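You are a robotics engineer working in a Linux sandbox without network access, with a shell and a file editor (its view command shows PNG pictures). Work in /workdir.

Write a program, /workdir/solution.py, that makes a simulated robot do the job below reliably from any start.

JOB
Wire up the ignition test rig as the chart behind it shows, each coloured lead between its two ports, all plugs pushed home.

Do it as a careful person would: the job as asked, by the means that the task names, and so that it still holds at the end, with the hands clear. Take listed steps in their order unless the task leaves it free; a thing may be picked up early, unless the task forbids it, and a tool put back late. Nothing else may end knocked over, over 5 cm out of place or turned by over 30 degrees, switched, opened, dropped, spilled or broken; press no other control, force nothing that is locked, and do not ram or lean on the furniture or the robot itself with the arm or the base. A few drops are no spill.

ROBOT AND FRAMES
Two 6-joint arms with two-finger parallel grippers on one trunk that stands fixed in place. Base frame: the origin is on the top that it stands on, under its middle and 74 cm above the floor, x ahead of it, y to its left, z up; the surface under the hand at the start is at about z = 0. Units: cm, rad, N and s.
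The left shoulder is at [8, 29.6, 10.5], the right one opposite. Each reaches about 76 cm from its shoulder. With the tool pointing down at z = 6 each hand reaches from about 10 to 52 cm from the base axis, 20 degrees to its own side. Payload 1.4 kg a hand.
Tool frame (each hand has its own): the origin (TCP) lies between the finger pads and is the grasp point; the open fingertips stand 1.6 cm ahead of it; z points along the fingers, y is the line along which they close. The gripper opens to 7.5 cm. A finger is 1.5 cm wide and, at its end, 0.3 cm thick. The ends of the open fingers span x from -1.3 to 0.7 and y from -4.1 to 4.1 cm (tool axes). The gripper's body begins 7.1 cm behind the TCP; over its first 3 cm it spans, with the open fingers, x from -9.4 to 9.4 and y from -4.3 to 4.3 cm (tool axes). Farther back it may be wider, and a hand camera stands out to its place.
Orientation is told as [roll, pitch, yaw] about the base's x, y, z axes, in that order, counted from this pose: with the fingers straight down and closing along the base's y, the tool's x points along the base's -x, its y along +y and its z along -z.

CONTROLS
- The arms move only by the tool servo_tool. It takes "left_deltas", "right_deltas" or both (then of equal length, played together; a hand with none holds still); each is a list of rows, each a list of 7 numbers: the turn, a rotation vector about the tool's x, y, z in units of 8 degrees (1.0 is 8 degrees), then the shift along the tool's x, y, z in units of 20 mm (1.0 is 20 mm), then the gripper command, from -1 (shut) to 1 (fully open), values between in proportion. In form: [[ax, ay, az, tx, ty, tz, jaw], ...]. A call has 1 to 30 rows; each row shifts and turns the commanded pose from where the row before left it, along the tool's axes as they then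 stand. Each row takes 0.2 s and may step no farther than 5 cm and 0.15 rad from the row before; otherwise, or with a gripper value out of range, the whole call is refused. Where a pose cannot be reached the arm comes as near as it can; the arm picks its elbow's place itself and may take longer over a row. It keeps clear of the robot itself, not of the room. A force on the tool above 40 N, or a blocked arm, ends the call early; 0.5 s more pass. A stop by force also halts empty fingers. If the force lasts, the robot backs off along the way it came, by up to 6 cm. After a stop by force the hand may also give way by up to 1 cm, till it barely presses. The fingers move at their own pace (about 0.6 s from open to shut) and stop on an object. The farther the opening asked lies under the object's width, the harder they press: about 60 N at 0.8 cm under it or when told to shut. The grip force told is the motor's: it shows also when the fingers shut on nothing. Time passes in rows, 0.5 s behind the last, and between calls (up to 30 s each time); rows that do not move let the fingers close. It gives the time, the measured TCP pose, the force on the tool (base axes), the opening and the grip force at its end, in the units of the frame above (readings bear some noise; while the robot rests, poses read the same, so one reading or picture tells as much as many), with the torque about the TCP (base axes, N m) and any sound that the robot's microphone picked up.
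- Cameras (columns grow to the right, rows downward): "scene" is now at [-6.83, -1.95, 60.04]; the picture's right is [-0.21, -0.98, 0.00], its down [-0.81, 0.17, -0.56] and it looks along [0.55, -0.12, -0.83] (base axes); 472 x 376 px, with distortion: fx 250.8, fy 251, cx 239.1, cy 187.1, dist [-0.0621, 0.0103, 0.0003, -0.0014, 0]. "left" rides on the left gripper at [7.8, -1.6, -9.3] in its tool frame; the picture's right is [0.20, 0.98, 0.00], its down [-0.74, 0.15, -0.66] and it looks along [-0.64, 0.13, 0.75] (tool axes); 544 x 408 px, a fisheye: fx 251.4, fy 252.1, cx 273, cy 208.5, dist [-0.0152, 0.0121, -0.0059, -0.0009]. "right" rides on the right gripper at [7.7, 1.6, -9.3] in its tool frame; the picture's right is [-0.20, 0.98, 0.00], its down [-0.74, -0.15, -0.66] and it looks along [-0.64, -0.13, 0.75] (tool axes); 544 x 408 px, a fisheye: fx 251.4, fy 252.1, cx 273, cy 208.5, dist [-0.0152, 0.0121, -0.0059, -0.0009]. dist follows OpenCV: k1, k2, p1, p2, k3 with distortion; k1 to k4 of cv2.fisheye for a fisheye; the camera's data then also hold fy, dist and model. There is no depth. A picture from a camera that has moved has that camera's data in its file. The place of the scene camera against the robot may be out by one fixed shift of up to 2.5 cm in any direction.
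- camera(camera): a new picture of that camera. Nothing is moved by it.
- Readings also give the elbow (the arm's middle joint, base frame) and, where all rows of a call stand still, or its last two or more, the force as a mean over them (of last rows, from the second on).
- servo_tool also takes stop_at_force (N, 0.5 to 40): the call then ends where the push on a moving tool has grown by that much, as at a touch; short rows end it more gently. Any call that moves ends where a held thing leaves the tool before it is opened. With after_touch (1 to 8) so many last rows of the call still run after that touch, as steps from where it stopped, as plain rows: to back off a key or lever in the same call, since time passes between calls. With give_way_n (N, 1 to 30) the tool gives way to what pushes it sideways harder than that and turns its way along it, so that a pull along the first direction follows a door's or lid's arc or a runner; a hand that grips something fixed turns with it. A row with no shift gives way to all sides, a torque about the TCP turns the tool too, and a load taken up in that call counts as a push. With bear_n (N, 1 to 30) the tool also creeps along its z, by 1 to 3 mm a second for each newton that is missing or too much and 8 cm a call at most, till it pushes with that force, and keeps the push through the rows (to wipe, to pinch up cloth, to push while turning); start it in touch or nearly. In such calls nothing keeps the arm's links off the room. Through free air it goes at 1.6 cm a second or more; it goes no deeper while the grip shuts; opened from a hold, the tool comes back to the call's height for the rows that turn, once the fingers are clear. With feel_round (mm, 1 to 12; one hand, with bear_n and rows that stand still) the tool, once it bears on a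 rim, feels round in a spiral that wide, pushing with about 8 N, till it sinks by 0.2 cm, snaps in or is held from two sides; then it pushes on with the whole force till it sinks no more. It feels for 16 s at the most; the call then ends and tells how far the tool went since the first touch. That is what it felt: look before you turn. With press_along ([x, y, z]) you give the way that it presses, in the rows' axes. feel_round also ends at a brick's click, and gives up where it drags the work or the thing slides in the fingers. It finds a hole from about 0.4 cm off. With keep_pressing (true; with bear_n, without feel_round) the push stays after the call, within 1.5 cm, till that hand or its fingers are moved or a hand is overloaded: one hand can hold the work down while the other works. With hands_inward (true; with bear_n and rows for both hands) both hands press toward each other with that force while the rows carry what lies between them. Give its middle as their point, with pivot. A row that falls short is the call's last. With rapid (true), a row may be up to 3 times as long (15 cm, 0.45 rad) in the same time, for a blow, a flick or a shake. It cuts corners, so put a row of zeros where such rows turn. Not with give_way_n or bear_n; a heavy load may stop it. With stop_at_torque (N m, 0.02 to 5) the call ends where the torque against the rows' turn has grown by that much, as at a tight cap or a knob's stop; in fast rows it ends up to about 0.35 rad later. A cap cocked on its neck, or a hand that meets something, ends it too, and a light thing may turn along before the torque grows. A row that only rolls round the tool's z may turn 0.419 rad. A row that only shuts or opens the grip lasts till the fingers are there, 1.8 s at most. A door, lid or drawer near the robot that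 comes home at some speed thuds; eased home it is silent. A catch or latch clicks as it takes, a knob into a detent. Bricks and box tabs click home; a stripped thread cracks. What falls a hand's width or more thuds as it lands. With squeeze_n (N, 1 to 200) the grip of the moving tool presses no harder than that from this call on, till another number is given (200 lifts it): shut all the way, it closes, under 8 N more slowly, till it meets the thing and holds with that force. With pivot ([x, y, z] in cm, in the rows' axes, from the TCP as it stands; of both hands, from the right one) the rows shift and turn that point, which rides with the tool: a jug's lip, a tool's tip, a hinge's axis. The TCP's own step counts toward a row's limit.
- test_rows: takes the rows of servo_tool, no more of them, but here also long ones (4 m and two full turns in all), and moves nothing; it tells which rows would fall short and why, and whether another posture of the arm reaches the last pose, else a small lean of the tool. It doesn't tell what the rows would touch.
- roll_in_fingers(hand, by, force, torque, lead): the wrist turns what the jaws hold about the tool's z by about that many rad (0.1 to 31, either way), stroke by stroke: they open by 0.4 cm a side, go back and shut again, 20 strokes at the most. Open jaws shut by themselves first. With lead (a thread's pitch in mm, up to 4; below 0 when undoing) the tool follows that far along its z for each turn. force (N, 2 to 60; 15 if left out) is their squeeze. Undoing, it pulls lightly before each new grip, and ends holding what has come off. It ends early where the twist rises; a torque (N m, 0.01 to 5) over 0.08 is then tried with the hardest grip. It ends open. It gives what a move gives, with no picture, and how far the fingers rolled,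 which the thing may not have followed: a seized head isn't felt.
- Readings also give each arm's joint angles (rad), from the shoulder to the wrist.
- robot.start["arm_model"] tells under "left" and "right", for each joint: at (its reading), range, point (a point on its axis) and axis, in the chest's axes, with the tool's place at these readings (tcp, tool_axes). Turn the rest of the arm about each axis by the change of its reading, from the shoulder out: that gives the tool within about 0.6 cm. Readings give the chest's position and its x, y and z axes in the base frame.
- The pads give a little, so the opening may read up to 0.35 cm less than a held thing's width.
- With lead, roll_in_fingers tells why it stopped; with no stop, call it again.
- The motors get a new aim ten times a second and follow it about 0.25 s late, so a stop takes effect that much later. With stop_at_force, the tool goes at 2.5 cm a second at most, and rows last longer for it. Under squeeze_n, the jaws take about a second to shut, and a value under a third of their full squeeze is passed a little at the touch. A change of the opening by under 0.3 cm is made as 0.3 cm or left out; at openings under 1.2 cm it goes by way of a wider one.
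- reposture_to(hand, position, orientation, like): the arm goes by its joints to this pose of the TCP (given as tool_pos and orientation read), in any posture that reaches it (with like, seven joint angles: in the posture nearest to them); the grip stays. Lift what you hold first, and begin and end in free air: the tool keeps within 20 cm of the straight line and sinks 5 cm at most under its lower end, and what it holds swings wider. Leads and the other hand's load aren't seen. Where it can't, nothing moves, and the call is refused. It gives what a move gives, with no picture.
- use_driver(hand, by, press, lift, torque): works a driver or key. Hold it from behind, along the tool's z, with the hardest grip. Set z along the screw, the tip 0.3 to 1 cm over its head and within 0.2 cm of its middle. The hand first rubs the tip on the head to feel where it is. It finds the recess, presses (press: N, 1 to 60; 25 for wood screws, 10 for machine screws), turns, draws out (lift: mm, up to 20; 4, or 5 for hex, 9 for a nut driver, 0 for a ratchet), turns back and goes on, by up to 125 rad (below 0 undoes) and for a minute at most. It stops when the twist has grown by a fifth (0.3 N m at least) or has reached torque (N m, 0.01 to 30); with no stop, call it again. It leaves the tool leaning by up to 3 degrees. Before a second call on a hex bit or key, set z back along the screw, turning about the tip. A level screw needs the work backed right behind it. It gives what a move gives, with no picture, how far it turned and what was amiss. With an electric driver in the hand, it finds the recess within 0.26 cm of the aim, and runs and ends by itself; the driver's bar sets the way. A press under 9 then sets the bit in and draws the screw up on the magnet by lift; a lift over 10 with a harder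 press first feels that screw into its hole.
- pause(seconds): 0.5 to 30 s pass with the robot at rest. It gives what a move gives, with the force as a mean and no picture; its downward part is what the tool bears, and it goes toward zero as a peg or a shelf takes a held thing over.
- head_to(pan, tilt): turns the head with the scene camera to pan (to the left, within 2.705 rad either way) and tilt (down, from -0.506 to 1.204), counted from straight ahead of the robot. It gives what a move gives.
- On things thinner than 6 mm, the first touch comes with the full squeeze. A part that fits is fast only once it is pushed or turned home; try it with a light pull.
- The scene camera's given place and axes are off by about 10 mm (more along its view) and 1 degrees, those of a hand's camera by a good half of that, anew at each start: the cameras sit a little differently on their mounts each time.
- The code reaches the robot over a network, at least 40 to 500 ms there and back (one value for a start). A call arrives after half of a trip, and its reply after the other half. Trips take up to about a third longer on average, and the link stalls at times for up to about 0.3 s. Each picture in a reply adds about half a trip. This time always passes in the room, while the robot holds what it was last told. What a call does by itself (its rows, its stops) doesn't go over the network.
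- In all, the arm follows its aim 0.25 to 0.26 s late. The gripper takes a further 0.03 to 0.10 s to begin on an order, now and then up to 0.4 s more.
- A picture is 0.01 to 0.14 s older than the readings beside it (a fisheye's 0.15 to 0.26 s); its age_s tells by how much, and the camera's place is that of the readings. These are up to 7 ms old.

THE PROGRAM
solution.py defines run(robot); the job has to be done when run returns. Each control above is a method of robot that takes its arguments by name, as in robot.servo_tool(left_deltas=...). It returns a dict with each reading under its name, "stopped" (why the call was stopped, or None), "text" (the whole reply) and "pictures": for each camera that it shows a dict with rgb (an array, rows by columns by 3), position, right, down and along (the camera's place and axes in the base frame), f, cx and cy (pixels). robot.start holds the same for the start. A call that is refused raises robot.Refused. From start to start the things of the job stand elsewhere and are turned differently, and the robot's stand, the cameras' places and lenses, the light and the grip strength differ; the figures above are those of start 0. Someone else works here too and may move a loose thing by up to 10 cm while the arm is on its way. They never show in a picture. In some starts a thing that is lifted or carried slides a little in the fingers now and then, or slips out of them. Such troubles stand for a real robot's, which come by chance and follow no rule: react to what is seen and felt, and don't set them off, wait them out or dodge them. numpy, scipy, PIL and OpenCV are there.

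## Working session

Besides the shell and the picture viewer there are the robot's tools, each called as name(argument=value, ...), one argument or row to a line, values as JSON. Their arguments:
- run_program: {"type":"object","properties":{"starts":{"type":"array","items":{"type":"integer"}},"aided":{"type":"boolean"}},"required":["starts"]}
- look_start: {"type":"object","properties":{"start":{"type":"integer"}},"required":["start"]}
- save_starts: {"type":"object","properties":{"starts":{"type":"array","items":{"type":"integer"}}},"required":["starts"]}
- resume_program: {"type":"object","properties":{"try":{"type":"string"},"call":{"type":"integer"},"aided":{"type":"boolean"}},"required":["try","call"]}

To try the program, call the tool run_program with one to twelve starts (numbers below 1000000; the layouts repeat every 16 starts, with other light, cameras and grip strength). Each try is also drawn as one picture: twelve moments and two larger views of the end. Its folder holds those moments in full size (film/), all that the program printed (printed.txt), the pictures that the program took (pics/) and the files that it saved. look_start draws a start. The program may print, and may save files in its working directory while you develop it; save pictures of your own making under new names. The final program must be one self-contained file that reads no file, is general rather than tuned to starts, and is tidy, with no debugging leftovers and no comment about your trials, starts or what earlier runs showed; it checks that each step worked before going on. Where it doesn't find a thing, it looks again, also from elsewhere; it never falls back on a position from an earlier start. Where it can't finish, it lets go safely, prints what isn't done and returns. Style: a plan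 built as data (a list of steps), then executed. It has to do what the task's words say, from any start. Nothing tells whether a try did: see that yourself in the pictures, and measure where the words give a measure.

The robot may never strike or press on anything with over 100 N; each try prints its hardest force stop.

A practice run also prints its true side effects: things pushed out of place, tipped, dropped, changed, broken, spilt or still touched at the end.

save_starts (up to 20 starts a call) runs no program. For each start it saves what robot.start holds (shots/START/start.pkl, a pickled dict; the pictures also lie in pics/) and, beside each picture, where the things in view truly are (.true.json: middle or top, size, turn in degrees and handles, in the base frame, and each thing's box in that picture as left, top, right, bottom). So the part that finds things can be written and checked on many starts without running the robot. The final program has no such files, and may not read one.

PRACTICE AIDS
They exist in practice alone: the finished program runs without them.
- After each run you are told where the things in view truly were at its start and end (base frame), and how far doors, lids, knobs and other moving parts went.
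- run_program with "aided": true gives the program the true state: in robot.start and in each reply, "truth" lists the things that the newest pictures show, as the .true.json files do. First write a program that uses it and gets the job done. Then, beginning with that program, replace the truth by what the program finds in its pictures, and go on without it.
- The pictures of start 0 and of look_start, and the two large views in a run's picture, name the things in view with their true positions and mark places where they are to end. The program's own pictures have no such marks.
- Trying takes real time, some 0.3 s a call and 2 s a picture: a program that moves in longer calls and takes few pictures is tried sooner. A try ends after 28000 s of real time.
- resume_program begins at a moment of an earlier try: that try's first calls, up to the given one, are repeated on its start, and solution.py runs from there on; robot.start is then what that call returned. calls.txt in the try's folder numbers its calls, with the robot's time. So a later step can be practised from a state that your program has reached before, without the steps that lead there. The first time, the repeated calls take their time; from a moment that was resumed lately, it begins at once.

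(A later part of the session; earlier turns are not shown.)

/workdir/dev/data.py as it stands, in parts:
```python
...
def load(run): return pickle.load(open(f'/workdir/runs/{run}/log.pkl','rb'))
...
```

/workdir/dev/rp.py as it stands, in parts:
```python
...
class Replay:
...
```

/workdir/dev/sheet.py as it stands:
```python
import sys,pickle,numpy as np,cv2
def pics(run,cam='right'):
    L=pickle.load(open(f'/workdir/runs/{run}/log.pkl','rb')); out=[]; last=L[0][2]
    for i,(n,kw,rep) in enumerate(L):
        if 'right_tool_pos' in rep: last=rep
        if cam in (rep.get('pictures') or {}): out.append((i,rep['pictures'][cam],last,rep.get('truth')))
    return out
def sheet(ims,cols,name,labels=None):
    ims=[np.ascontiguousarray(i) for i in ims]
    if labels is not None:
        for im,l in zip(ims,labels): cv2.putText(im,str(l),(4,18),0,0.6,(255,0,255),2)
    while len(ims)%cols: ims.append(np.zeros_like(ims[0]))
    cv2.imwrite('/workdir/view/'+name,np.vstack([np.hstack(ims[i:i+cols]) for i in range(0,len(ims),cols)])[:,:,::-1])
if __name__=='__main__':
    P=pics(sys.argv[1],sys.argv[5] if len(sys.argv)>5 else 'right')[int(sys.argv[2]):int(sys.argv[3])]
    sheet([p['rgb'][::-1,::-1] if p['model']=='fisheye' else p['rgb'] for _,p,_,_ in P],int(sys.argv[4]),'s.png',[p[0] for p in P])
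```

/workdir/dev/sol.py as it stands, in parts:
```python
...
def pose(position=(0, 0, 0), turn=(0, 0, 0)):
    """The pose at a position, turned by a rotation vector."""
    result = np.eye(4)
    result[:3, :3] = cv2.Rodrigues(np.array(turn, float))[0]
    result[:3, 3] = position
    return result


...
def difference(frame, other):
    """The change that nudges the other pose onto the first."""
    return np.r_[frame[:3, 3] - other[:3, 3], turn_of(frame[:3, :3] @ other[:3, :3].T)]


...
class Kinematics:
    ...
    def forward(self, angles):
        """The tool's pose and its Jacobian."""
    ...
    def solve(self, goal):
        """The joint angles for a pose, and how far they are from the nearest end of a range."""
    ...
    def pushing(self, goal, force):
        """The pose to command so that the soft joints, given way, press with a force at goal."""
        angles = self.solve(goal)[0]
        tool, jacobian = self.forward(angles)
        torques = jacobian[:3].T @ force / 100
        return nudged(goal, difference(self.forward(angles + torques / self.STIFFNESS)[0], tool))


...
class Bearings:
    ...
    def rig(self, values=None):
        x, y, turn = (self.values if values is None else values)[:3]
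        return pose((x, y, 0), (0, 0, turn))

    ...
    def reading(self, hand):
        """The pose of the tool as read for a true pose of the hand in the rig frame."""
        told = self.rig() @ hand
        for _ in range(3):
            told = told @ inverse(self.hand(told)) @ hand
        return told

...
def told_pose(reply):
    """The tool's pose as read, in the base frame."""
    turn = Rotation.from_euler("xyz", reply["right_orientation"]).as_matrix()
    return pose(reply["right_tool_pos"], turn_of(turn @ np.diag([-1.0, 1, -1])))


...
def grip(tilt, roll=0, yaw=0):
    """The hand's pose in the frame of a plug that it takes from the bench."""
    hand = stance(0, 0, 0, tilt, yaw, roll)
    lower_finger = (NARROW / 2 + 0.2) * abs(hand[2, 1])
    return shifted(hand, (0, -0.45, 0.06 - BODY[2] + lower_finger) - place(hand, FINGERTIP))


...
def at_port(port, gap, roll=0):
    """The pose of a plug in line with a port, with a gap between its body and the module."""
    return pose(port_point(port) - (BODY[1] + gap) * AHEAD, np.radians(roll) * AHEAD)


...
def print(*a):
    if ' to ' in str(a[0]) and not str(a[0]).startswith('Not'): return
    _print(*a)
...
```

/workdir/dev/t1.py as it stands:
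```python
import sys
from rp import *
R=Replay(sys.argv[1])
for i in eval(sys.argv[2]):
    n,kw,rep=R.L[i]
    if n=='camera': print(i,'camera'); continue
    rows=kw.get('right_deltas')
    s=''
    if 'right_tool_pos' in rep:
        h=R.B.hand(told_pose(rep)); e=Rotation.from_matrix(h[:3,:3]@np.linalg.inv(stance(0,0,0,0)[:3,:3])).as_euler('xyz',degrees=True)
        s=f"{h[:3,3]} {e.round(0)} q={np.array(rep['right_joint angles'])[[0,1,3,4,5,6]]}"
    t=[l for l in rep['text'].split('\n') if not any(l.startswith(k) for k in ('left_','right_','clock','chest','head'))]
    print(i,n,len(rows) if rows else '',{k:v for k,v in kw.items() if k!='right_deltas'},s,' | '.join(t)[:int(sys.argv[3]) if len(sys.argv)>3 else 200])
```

View /workdir/view/s.png

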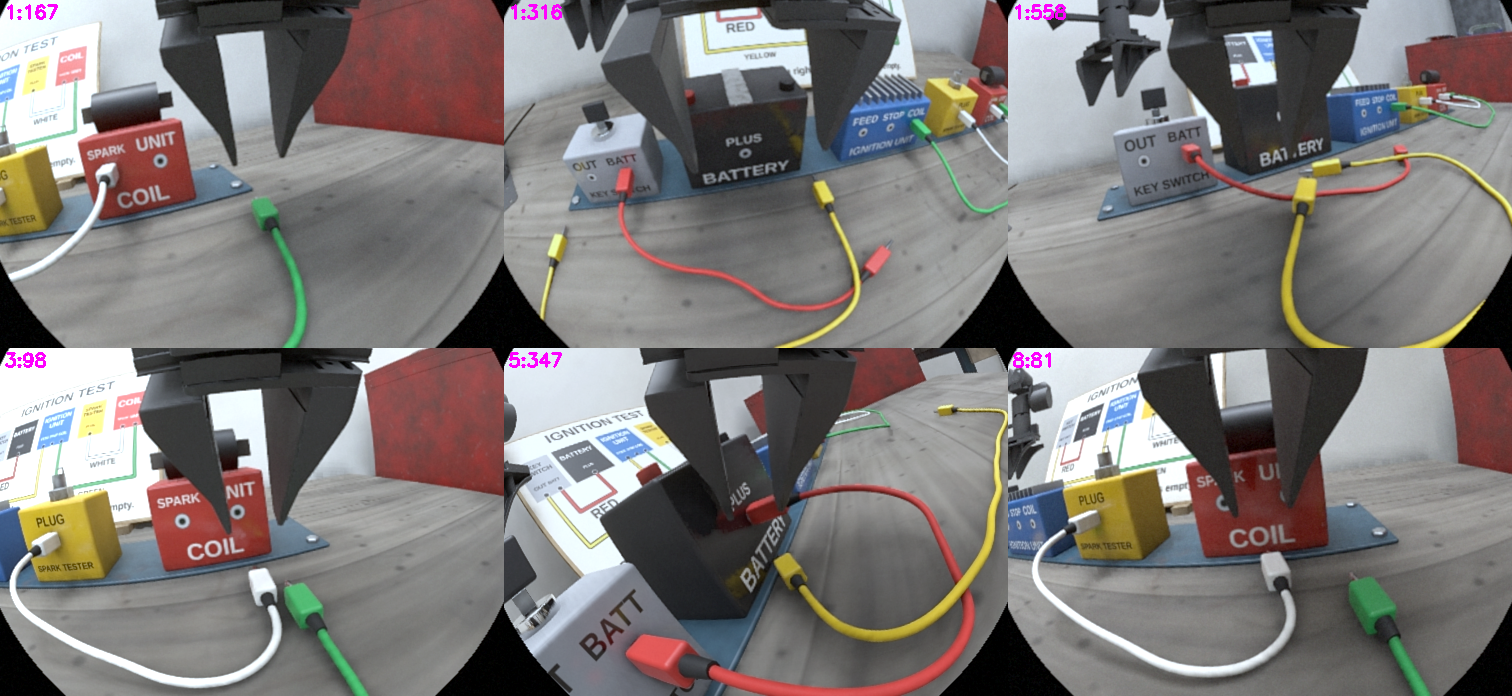

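```bash
cd /workdir/runs; f(){ awk -v a=$2 -v b=$3 '$1>=a && $1<=b' $1/notes.txt | grep -E "push|STOP|INSP|REGR|held|closed|LAG" | cut -c1-125; echo; }; f 017_start3 312 362; f 017_start5 438 455; f 017_start8 520 538
```

```text
 314    push 4 False [0.06 -0.72 0.14] [0.22 -0.34 -0.36] 1.10 [-0.70 0.20 -4.00]
 315    push 8 False [0.06 -0.60 0.24] [-0.28 -0.22 -0.22] 1.10 [-3.80 -3.80 -3.90]
 317    push 11 False [0.01 -0.76 0.15] [-0.31 -0.12 -0.30] 1.10 [-3.00 -2.20 -5.10]
 318    push 14 False [0.03 -0.66 0.21] [-0.30 -0.03 -0.33] 1.10 [-6.40 -6.10 -6.90]
 319    push 17 False [0.03 -0.66 0.34] [-0.73 -0.30 -0.43] 1.10 [-10.10 -10.00 -2.70]
 320    push 20 False [0.03 -0.57 0.39] [-0.49 -0.23 -0.41] 1.10 [-11.80 -12.30 -6.60]
 321    push 23 False [0.09 -0.07 0.42] [0.37 -0.38 -0.37] 1.10 [-6.80 -5.90 -17.20]
 322    push 23 False [0.07 0.34 0.44] [0.21 -0.07 -0.44] 1.10 [-8.60 -8.80 -16.20]
 323    push 0 False [-0.10 -0.12 -0.08] [-0.87 -0.15 0.20] 1.10 [-0.80 -2.90 5.70]
 329 INSPECT red BATTERY PLUS 0.36
 331 REGRIP 52 0
 336 closed 1.12
 337    push 8 False [0.08 -0.23 0.22] [0.32 0.36 -0.11] 1.10 [-2.20 0.70 -7.00]
 338    push 14 False [0.09 -0.11 0.30] [0.03 0.32 -0.15] 1.10 [-9.20 -7.00 -3.30]
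 339    push 19 False [0.08 0.01 0.39] [-0.29 0.04 -0.33] 1.10 [-14.90 -13.00 -1.10]
 340    push 23 False [0.14 0.09 0.46] [-0.44 0.40 -0.51] 1.10 [-13.20 -11.00 -1.60]
 341 STOP ['stopped in row 6 (right hand): the arm was blocked; the commanded pose is now the measured one']
 347 INSPECT red BATTERY PLUS 0.32
 349    LAG [-0.36 -0.19 -0.51] [-1.17 0.62 0.40]
 349 REGRIP 52 0
 353 closed 1.12
 354    push 8 False [-0.05 -0.14 0.10] [1.77 0.28 -0.57] 1.10 [-1.10 -0.80 -7.00]
 355    push 14 False [0.02 0.13 0.27] [1.66 0.17 -0.41] 1.10 [-7.60 -6.00 -10.80]
 356    push 19 True [0.02 0.42 0.32] [1.50 0.31 -0.51] 1.10 [-11.00 -9.30 -6.80]
 357 STOP ['stopped in row 7 (right hand): the force on the tool passed its limit at 40 N (the readings are from after the st

 443    push 4 False [-0.02 -0.69 0.05] [-0.43 -0.58 -0.02] 1.09 [-5.30 -2.20 -2.80]
 444    push 8 False [-0.02 -0.33 0.13] [-0.20 -0.83 -0.13] 1.09 [-5.60 -3.20 -5.30]
 446    push 11 False [0.00 -0.28 0.09] [-0.35 -0.41 -0.10] 1.09 [-6.20 -3.10 -9.00]
 447    push 14 False [-0.12 -0.08 0.10] [-0.75 -0.58 -0.08] 1.09 [-7.90 -4.90 -4.20]
 448    push 17 False [-0.13 0.11 0.19] [-0.87 -0.80 -0.09] 1.09 [-7.10 -6.20 -7.10]
 449    push 20 False [-0.13 0.21 0.24] [-1.15 -0.71 -0.02] 1.09 [-9.90 -8.90 -5.10]
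 450 STOP ['stopped in row 7 (right hand): the arm was blocked; the commanded pose is now the measured one']

 525    push 4 False [0.01 -0.88 -0.14] [0.05 -0.52 0.10] 1.08 [-2.00 0.30 -4.60]
 526    push 8 False [0.08 -0.55 -0.05] [0.38 -0.75 -0.05] 1.08 [0.30 12.80 -10.80]
 528    push 11 False [-0.06 -0.42 -0.18] [-0.45 -0.42 0.47] 1.08 [-2.30 9.60 -12.40]
 529    push 14 False [0.03 -0.19 -0.12] [-0.42 -0.58 0.24] 1.08 [-5.20 5.70 -13.00]
 530    push 17 False [0.07 0.05 -0.12] [-0.56 -0.53 0.43] 1.08 [-8.50 -2.00 -4.20]
 531    push 20 False [0.12 0.22 -0.06] [-0.64 -0.93 0.43] 1.08 [-10.80 -8.10 -3.80]
 532    push 23 True [0.14 0.51 0.04] [-0.53 -0.97 0.24] 1.08 [-11.10 -9.90 -2.30]
 533 STOP ['stopped in row 15 (right hand): the force on the tool passed its limit at 45 N (the readings are from after the s
```

```bash
cd /workdir/dev; python3 t1.py 017_start1 '[166,168,169,170,171,172,189,190,207]' 190 | cut -c1-300; python3 - <<'E'
import json,glob,numpy as np
for s in range(16):
    T={}
    for f in glob.glob(f'/workdir/shots/{s}/pics/*.true.json')+glob.glob(f'/workdir/shots/{s}/*.true.json'):
        d=json.load(open(f)); d=d if isinstance(d,list) else d.get('things',d)
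        for t in d:
            if 'plug' in t['name']:
                c=np.array(t.get('centre',t.get('middle')))[:2]-((37.75,-11.75) if s==5 else (41.3,-15.3)); x,y=(c[0]-c[1])/2**.5,(c[0]+c[1])/2**.5
                T[(t['name'][0],round(x),round(y))]=t.get('yaw',t.get('turn'))+45
    print('%2d'%s,' '.join('%s(%d,%d,%d)'%(*k,v) for k,v in sorted(T.items(),key=lambda kv:('yrgw'.index(kv[0][0]),kv[0][1]))))
E
```

```text
166 servo_tool 8 {} [34.61 -7.01  5.93] [ 40.  -0. -14.] q=[-0.35  1.01  0.67  1.01  1.06 -0.78] right joints allow a turn about the tool's z of: [0.349, -1.222]
168 servo_tool 4 {} [34.74 -6.67  3.51] [ 40.   0. -13.] q=[-0.35  1.04  0.71  0.95  1.04 -0.8 ] right joints allow a turn about the tool's z of: [0.524, -1.222]
169 servo_tool 3 {} [34.9  -6.7   3.15] [ 40.  -0. -12.] q=[-0.35  1.04  0.71  0.94  1.04 -0.81] right joints allow a turn about the tool's z of: [0.524, -1.222]
170 servo_tool 11 {'stop_at_force': 4} [34.95 -6.76  3.16] [ 40.  -0. -12.] q=[-0.35  1.04  0.71  0.95  1.04 -0.81] right joints allow a turn about the tool's z of: [0.524, -1.222] | stopped in row 2 (right hand): the force on the tool changed by as much as was asked; the commanded pose now lies on 
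171 servo_tool 11 {'stop_at_force': 8} [34.91 -6.69  3.15] [ 40.  -0. -12.] q=[-0.35  1.04  0.71  0.94  1.04 -0.81] right joints allow a turn about the tool's z of: [0.524, -1.222] | stopped in row 2 (right hand): the force on the tool changed by as much as was asked; the commanded pose now lies on 
172 servo_tool 3 {} [34.91 -6.69  3.15] [ 40.  -0. -12.] q=[-0.35  1.04  0.71  0.94  1.04 -0.81] right joints allow a turn about the tool's z of: [0.524, -1.222]
189 servo_tool 4 {} [34.95 -6.74  5.47] [ 40.  -1. -12.] q=[-0.35  1.04  0.62  1.03  1.04 -0.81] right joints allow a turn about the tool's z of: [0.175, -1.222]
190 servo_tool 4 {} [34.86 -6.78  8.06] [ 40.  -1. -12.] q=[-0.35  1.14  0.33  1.22  1.04 -0.81] right hand out of reach, approached as far as the arm can: row 2 (row 2: the arm can't take that pose from this posture; short by 0.6 cm and 0.0 rad) | right joints allow a turn about the to
207 servo_tool 11 {} [34.56 -6.8   8.15] [ 40.   0. -13.] q=[-0.35  1.13  0.34  1.23  1.04 -0.8 ] right hand out of reach, approached as far as the arm can: row 4 (row 4: the arm can't take that pose from this posture; short by 0.5 cm and 0.0 rad) | right joints allow a turn about the to
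 0 y(-35,-6,0) y(-6,-6,-1) r(-28,-8,-13) r(-14,-10,0) g(0,-13,-2) g(29,-14,-2) w(14,-8,12) w(29,-5,12)
 1 y(-36,-5,-2) y(-9,-4,8) r(-16,-7,-26) r(-2,-14,-25) g(7,-11,11) g(35,-5,11) w(13,-9,-8)
 2 y(-33,-12,0) y(-4,-12,0) r(-28,-9,13) r(-13,-6,13) g(7,-11,3) w(7,-4,-1) w(23,-5,-1)
 3 y(-32,-9,-2) y(-3,-10,-2) r(-24,-5,-21) r(-9,-11,-21) g(2,-7,0) w(11,-11,17) w(26,-7,17)
 4 y(-24,-8,-22) y(3,-19,-22) r(-16,-9,-6) r(0,-10,-6) g(-2,-18,-2) g(27,-19,-2) w(9,-6,-5) w(25,-8,-5)
 5 y(-19,-5,-34) y(6,-20,-39) r(-28,-11,-10) r(-12,-13,-8) g(4,-12,12) g(33,-6,12) w(10,-6,-10) w(26,-9,-10)
 6 y(-31,-10,10) y(-2,-5,10) r(-23,-13,24) r(-9,-7,24) g(5,-11,1) w(12,-12,13) w(28,-9,13)
 7 y(-36,-5,0) y(-7,-5,0) r(-18,-9,-4) r(-2,-10,-2) g(5,-20,19) w(9,-8,-8) w(25,-10,-8)
 8 y(-36,-6,0) y(-7,-6,0) r(-15,-21,24) r(0,-14,24) g(4,-9,6) g(32,-6,6) w(8,-12,19) w(23,-7,19)
 9 y(-33,-13,7) y(-4,-9,7) r(-28,-11,-4) r(-13,-12,-3) g(-2,-19,37) g(22,-5,33) w(12,-11,3) w(28,-13,-6)
10 y(-31,-5,-8) y(-2,-9,-7) r(-17,-14,-18) r(-1,-19,-20) g(3,-7,5) g(32,-5,5) w(7,-9,7) w(23,-7,7)
11 y(-32,-8,2) y(-3,-7,2) r(-24,-10,13) r(-8,-6,13) g(8,-12,10) w(13,-9,11) w(29,-6,11)
12 y(-30,-11,14) y(-1,-6,10) r(-15,-10,-38) r(-3,-20,-36) g(2,-11,-6) g(31,-14,-6) w(9,-13,14) w(24,-9,14)
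13 y(-32,-6,2) y(-3,-5,1) r(-19,-14,0) r(-3,-14,-6) g(8,-6,-4) w(3,-7,-5) w(19,-8,-4)
14 y(-32,-9,7) y(-3,-6,7) r(-17,-11,-34) r(-4,-20,-34) g(5,-10,-3) w(16,-5,0) w(32,-4,0)
15 y(-34,-8,2) y(-5,-8,1) r(-27,-13,14) r(-12,-9,15) g(6,-11,0) g(35,-11,0) w(11,-11,-1) w(27,-11,-1)
```

```bash
cd /workdir/dev; cat > t4.py <<'E'
import sys
from rp import *
def cmd_track(R,i0,i1):
    # rebuild the commanded pose from the rows, starting at the told pose after call i0
    c=told_pose(R.L[i0][2]); A=R.B.arm; prev=None
    for i in range(i0+1,i1+1):
        n,kw,rep=R.L[i]
        if n!='servo_tool': continue
        t=told_pose(rep); q=A.solve(t)[0]; best=[]
        for r in kw['right_deltas']:
            r=np.array(r); c=c@pose(r[3:6]*2,r[:3]*np.radians(8)); best.append(c)
        if len(best)>=12 and i>i1-5:
            k=len(best)-1
            if rep['stopped']:
                k=int(rep['stopped'].split('row ')[1].split()[0])-1; t=prev; q=A.solve(t)[0]
            d=difference(best[k],t); dq=A.solve(best[k])[0]-q
            print(i,len(best),'lag %.1f cm %.2f rad'%(np.linalg.norm(d[:3]),np.linalg.norm(d[3:])),'dq',dq,'F',np.array(rep['right_wrist_force']),'T',np.array(rep['right_torque']),'STOP' if rep['stopped'] else '')
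        prev=told_pose(rep)
for run,a,b in (('017_start3',310,322),('017_start3',335,341),('017_start5',440,450),('017_start8',522,532)):
    R=Replay(run)
    while R.L[a][0]!='servo_tool': a-=1
    print(run); cmd_track(R,a,b)
print(R.L[531][2]['text'][-300:])
E
python3 t4.py
```

```text
017_start3
318 18 lag 6.2 cm 0.24 rad dq [ 0.   -0.01 -0.01 -0.22  0.   -0.  ] F [-6.4 -6.1 -6.9] T [-0.22  0.15 -0.05] 
319 18 lag 7.6 cm 0.30 rad dq [-0.   -0.01 -0.01 -0.28 -0.   -0.  ] F [-10.1 -10.   -2.7] T [-0.19  0.18 -0.09] 
320 18 lag 8.8 cm 0.35 rad dq [-0.   -0.01 -0.02 -0.32 -0.   -0.  ] F [-11.8 -12.3  -6.6] T [-0.18  0.16 -0.07] 
321 18 lag 9.9 cm 0.38 rad dq [ 0.   -0.02 -0.03 -0.34 -0.    0.  ] F [ -6.8  -5.9 -17.2] T [-0.34  0.3  -0.11] 
322 18 lag 10.0 cm 0.38 rad dq [ 0.   -0.01 -0.03 -0.35  0.   -0.  ] F [ -8.6  -8.8 -16.2] T [-0.15  0.19 -0.09] 
017_start3
337 20 lag 3.0 cm 0.11 rad dq [ 0.01  0.   -0.01 -0.1   0.   -0.  ] F [-2.2  0.7 -7. ] T [ 0.05 -0.12 -0.06] 
338 19 lag 5.5 cm 0.21 rad dq [ 0.    0.   -0.02 -0.19  0.   -0.  ] F [-9.2 -7.  -3.3] T [ 0.06 -0.08 -0.05] 
339 19 lag 7.5 cm 0.29 rad dq [-0.    0.   -0.02 -0.27 -0.01 -0.  ] F [-14.9 -13.   -1.1] T [ 0.16 -0.17 -0.1 ] 
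340 19 lag 9.1 cm 0.35 rad dq [ 0.    0.   -0.02 -0.33 -0.   -0.01] F [-13.2 -11.   -1.6] T [-0.2   0.18 -0.03] 
341 19 lag 10.6 cm 0.41 rad dq [ 0.    0.01 -0.03 -0.39 -0.   -0.  ] F [ 1.2  4.7 -2.8] T [-0.09  0.02  0.02] STOP
017_start5
446 19 lag 4.8 cm 0.19 rad dq [ 0.   -0.   -0.02 -0.16 -0.03 -0.  ] F [-6.2 -3.1 -9. ] T [-0.25  0.24 -0.06] 
447 19 lag 6.2 cm 0.25 rad dq [-0.   -0.01 -0.02 -0.22 -0.04 -0.  ] F [-7.9 -4.9 -4.2] T [-0.31  0.22 -0.02] 
448 19 lag 7.6 cm 0.30 rad dq [-0.01 -0.01 -0.02 -0.27 -0.05 -0.  ] F [-7.1 -6.2 -7.1] T [-0.29  0.28 -0.04] 
449 19 lag 9.0 cm 0.36 rad dq [-0.   -0.01 -0.02 -0.32 -0.05 -0.  ] F [-9.9 -8.9 -5.1] T [-0.32  0.27 -0.06] 
450 18 lag 10.6 cm 0.41 rad dq [-0.   -0.01 -0.04 -0.36 -0.06 -0.  ] F [ 2.9  2.2 -5. ] T [-0.13  0.09  0.06] STOP
017_start8
528 19 lag 3.7 cm 0.15 rad dq [-0.01 -0.01 -0.01 -0.11  0.07 -0.  ] F [ -2.3   9.6 -12.4] T [-0.21  0.21  0.22] 
529 18 lag 4.7 cm 0.19 rad dq [-0.01 -0.01 -0.01 -0.15  0.08  0.  ] F [ -5.2   5.7 -13. ] T [-0.21  0.15  0.11] 
530 18 lag 5.7 cm 0.23 rad dq [-0.01 -0.01 -0.01 -0.18  0.1   0.  ] F [-8.5 -2.  -4.2] T [-0.38  0.18  0.06] 
531 18 lag 6.7 cm 0.27 rad dq [-0.01 -0.01 -0.01 -0.22  0.11  0.01] F [-10.8  -8.1  -3.8] T [-0.39  0.24  0.12] 
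532 18 lag 7.6 cm 0.30 rad dq [-0.01 -0.01 -0.02 -0.25  0.12  0.01] F [-11.1  -9.9  -2.3] T [-0.52  0.3   0.18] 
.0, 2.621, -0.422, 1.662, 0.614]
right_elbow: [5.29, -31.79, 36.59]
right joints allow a turn about the tool's z of: [1.396, -2.618]
chest position: [0.0, 0.03, 10.49]
chest axes: [[1.0, 0.0, 0.0], [0.0, 1.0, 0.0], [0.0, 0.0, 1.0]]
head pan, tilt: [-0.473, 0.951]
stops so far: 3, the hardest at 40 N
```

```bash
cd /workdir/dev; cat > t5.py <<'E'
import glob
from rp import *
for run in sorted(glob.glob('/workdir/runs/017_*')):
    run=run.split('/')[-1]; R=Replay(run); A=R.B.arm
    P=[(int(l.split()[0]),float(l.split()[2])) for l in R.notes if len(l.split())>2 and l.split()[1]=='push']
    ids=dict(P); D=[]; T=[]; FF=[]
    firsts=[i for i,f in P if f==4]
    for i0 in firsts:
        c=told_pose(R.L[i0-1][2]); seq=[]; i=i0
        while i in ids or R.L[i][0]=='camera':
            n,kw,rep=R.L[i]; i+=1
            if n!='servo_tool': continue
            for r in kw['right_deltas']:
                r=np.array(r); c=c@pose(r[3:6]*2,r[:3]*np.radians(8))
            t=told_pose(rep); q=A.solve(t)[0]; J=A.forward(q)[1]
            tau=-(J[:3].T@np.array(rep['right_wrist_force'])/100+J[3:].T@np.array(rep['right_torque']))
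            seq.append((A.solve(c)[0]-q,tau)); FF.append(np.r_[ids[i-1],R.B.rig()[:3,:3].T@rep['right_wrist_force']])
            if ids[i-1]==0: break
        if len(seq)>3:
            d,t=map(np.array,zip(*seq)); D.append(d-d.mean(0)); T.append(t-t.mean(0))
    D=np.vstack(D);T=np.vstack(T);FF=np.array(FF)
    print(run,'k',(T*T).sum(0)/(D*T).sum(0),'corr',(D*T).sum(0)/np.sqrt((D*D).sum(0)*(T*T).sum(0)))
    print('    ',' '.join('%d:%s'%(f,FF[FF[:,0]==f,1:].mean(0).round(0)) for f in (0,8,14,20,23) if (FF[:,0]==f).any()))
E
python3 t5.py
```

```text
017_start1 k [370.84 546.37 377.44  15.84  13.77  31.07] corr [0.96 0.6  0.68 0.94 0.98 0.59]
     0:[-1. -3.  4.] 8:[-3. -6. -3.] 14:[ -3. -13.  -3.] 20:[ -3. -15.  -5.] 23:[ -3. -23.  -3.]
017_start2 k [366.33 665.93 409.83  16.04  12.99  70.82] corr [0.87 0.63 0.85 0.94 0.97 0.19]
     0:[ 0. -2.  2.] 8:[-3. -3. -5.] 14:[ -3. -10.  -6.] 20:[ -3. -16.  -6.] 23:[ -2. -17.  -9.]
017_start3 k [305.1  399.96 443.15  15.24  13.33  39.62] corr [0.93 0.85 0.83 0.97 0.96 0.37]
     0:[-1. -3.  5.] 8:[-3. -4. -4.] 14:[ -3. -10.  -4.] 20:[ -2. -16.  -5.] 23:[ -1. -15. -10.]
017_start5 k [330.4  463.08 423.92  15.23  13.99  24.09] corr [0.9  0.75 0.85 0.92 0.96 0.71]
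     0:[ 0. -3.  2.] 8:[-3. -5. -4.] 14:[ -3. -11.  -5.] 20:[ -2. -15.  -8.] 23:[ -2. -19.  -8.]
017_start8 k [343.81 685.02 397.64  15.47  12.16  34.5 ] corr [0.9  0.7  0.84 0.95 0.97 0.33]
     0:[-2. -3.  2.] 8:[-3. -3. -5.] 14:[ -4. -10.  -6.] 20:[ -2. -14.  -8.] 23:[ -2. -17.  -7.]
017_start9 k [321.39 414.48 566.46  15.5   13.34  45.79] corr [0.84 0.82 0.67 0.95 0.97 0.32]
     0:[-2. -2.  2.] 8:[-3. -3. -5.] 14:[-3. -8. -7.] 20:[ -2.  -9. -11.] 23:[ -2. -19. -10.]
```

```bash
cd /workdir/dev; cat > t6.py <<'E'
from rp import *
R=Replay('017_start3'); A=R.B.arm; rig=R.B.rig()
K=np.array([340,430,400,15.5,13.3,16.])
for port,tilt,roll in (('KEY OUT',40,0),('KEY OUT',40,30),('BATTERY PLUS',40,0),('BATTERY PLUS',52,0),('UNIT FEED',40,0),('UNIT FEED',58,0),('TESTER PLUG',40,0),('COIL UNIT',40,0),('COIL UNIT',52,-10)):
    g=R.B.reading(at_port(port,0.3,roll)@grip(tilt)); q=A.solve(g)[0]; J=A.forward(q)[1].copy(); J[:3]/=100
    out=[]
    for k,dz in (([150,150,150,14,16,16],0),([150,150,150,15.5,13.5,16],0),([250,250,250,15.5,13.5,16],0),([250,250,250,15.5,13.5,16],-.15)):
        A.STIFFNESS=np.array(k); c=A.pushing(g,rig[:3,:3]@[0,20,20*dz]); dq=A.solve(c)[0]-q
        # tip held in place, free to turn, with flex in series
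        flex=np.array([300,300,300,150,150,150.]); C=J@np.diag(1/K+1/flex)@J.T
        F=np.linalg.solve(C[:3,:3],(J@dq)[:3]); out.append('%s dq4 %.2f'%((rig[:3,:3].T@F).round(0),dq[3]))
    print(port[-4:],tilt,roll,' | '.join(out))
E
python3 t6.py
```

```text
 OUT 40 0 [-1. 19.  1.] dq4 -0.25 | [ 0. 18.  2.] dq4 -0.23 | [-0. 18. -1.] dq4 -0.23 | [-0. 18. -3.] dq4 -0.21
 OUT 40 30 [-1. 18.  2.] dq4 -0.24 | [ 1. 17.  2.] dq4 -0.22 | [-1. 19. -2.] dq4 -0.22 | [-1. 18. -4.] dq4 -0.19
PLUS 40 0 [-0. 19.  2.] dq4 -0.30 | [-0. 17.  3.] dq4 -0.27 | [-0. 19. -2.] dq4 -0.27 | [-0. 19. -4.] dq4 -0.24
PLUS 52 0 [-0. 19.  2.] dq4 -0.25 | [-0. 17.  2.] dq4 -0.23 | [-0. 19. -2.] dq4 -0.23 | [-0. 19. -4.] dq4 -0.19
FEED 40 0 [ 1. 19.  1.] dq4 -0.28 | [-0. 17.  2.] dq4 -0.25 | [ 0. 19. -2.] dq4 -0.25 | [ 0. 18. -4.] dq4 -0.23
FEED 58 0 [ 1. 20.  0.] dq4 -0.21 | [-0. 18.  1.] dq4 -0.19 | [ 0. 17. -0.] dq4 -0.19 | [ 0. 17. -2.] dq4 -0.15
PLUG 40 0 [ 1. 19. -0.] dq4 -0.21 | [-0. 19.  1.] dq4 -0.19 | [ 1. 17. -0.] dq4 -0.19 | [ 1. 17. -2.] dq4 -0.17
UNIT 40 0 [ 1. 19. -1.] dq4 -0.16 | [-0. 19.  0.] dq4 -0.14 | [ 1. 16.  0.] dq4 -0.14 | [ 1. 16. -2.] dq4 -0.13
UNIT 52 -10 [ 1. 20. -1.] dq4 -0.13 | [-0. 20. -0.] dq4 -0.12 | [ 0. 15.  1.] dq4 -0.12 | [ 0. 15. -1.] dq4 -0.09
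```

```bash
cd /workdir/runs; awk '$1>=74 && $1<=84 || $1>=125 && $1<=133' 017_start8/notes.txt | grep -E "cand|plug" | cut -c1-110; awk '$1>=520 && $1<=562 || $1>=636 && $1<=642' 017_start1/notes.txt | grep -E "cand|plug " | cut -c1-100 | head -24; cd ../dev; python3 t1.py 017_start1 'range(712,720)' 150 | cut -c1-260; ls; grep -l spot_plugs *.py
```

```text
  78    cand white [28.34 -2.63] 14.16 0.95 [1.52 0.09]
  81    cand white [28.29 -2.63] 11.13 0.56 [2.66 -0.48]
  83 TROUBLE the plug is gone
 130    cand white [28.30 -2.63] 12.54 0.70 [2.67 -0.50]
 132    plug [28.35 -2.62 0.60] [-0.00 -0.00 14.20] truth [29.60 -2.03 0.60] -31.00 90
 526    cand yellow [-15.42 -4.22] 62.08 0.93 [1.38 -0.31]
 526    cand yellow [-20.37 -7.18] 132.14 0.84 [0.22 -0.03]
 528    cand yellow [-15.54 -4.41] 61.49 0.93 [1.31 -0.15]
 528    cand yellow [-21.06 -8.17] -46.65 0.89 [-0.46 0.17]
 528 TROUBLE the plug is gone
 534    cand yellow [-15.94 -4.72] 52.92 0.92 [1.48 -0.17]
 534    cand yellow [-22.73 -9.35] -43.38 0.90 [-0.50 1.41]
 537    cand yellow [-15.65 -4.63] 55.73 0.90 [1.40 -0.31]
 537    cand yellow [-21.45 -9.21] -50.60 0.67 [-0.15 1.16]
 537    cand yellow [-11.25 -9.01] 57.39 0.55 [1.17 0.32]
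 540    cand yellow [-15.98 -4.48] 50.86 0.92 [1.53 0.20]
 540    cand yellow [-23.18 -9.95] 15.48 0.84 [0.22 -0.42]
 540    cand yellow [-13.47 -7.48] -126.93 0.57 [0.26 1.37]
 543    cand yellow [-16.12 -4.64] 53.48 0.82 [1.49 0.09]
 543    cand yellow [-22.36 -9.97] -30.35 0.85 [-0.11 0.31]
 546    cand yellow [-21.44 -8.24] -46.83 0.85 [-0.30 0.54]
 546    cand yellow [-11.25 -8.87] 54.00 0.70 [0.76 0.13]
 549    cand yellow [-16.16 -4.37] 50.83 0.82 [1.48 0.16]
 549    cand yellow [-22.56 -9.60] -36.35 0.88 [-0.04 0.43]
 549    cand yellow [-26.09 -15.04] -25.81 0.64 [0.46 1.16]
 549    cand yellow [-26.81 -16.91] 170.31 0.61 [-0.01 1.25]
 549    cand yellow [-26.77 -18.04] -165.33 0.56 [0.53 1.07]
 552    cand yellow [-16.28 -4.68] 48.40 0.74 [1.41 -0.22]
 552    cand yellow [-16.24 -4.78] 50.74 0.61 [1.38 -0.36]
712 test_rows 10 {}  every row is in reach
713 servo_tool 9 {} [-15.04 -21.87  11.87] [ 6.  0. -0.] q=[ 0.78 -0.44  2.19  1.3   1.57 -0.01] right joints allow a turn about the tool's z of: [2.269, -2.269]
714 camera
715 test_rows 26 {}  every row is in reach
716 servo_tool 16 {} [-29.07  -2.86   6.58] [ 10.  20. -89.] q=[1.23 0.06 2.05 0.76 1.89 1.97] right joints allow a turn about the tool's z of: [0.0, -4.189]
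717 camera
718 servo_tool 9 {} [-29.03  -3.3    4.68] [  7.  20. -67.] q=[1.13 0.06 2.14 0.58 1.69 1.51] right joints allow a turn about the tool's z of: [0.524, -3.665]
719 servo_tool 3 {} [-29.16  -3.28   5.24] [  7.  20. -68.] q=[1.13 0.05 2.13 0.59 1.68 1.51] right joints allow a turn about the tool's z of: [0.524, -3.665] | stops so far: 1, the hardest at 58 N | stopped in row 2 (right hand): the force on 
allplugs.py
ba.py
ba_003_start0.pkl
cam.py
cases.py
crop.py
data.py
debug.py
e1.py
e2.py
e3.py
e4.py
e5.py
e6.py
e7.py
e8.py
e9.py
explib.py
h1.py
h2.py
h3.py
h4.py
l1.py
mk.sh
rp.py
sheet.py
sm.py
sol.py
start0.py
t1.py
t2.py
t3.py
t4.py
t5.py
t6.py
t7.py
t8.py
t9.py
v1.py
v2.py
v3.py
v4.py
v5.py
v6.py
x1.py
x2.py
x3.py
sol.py
v3.py
v4.py
v5.py
```

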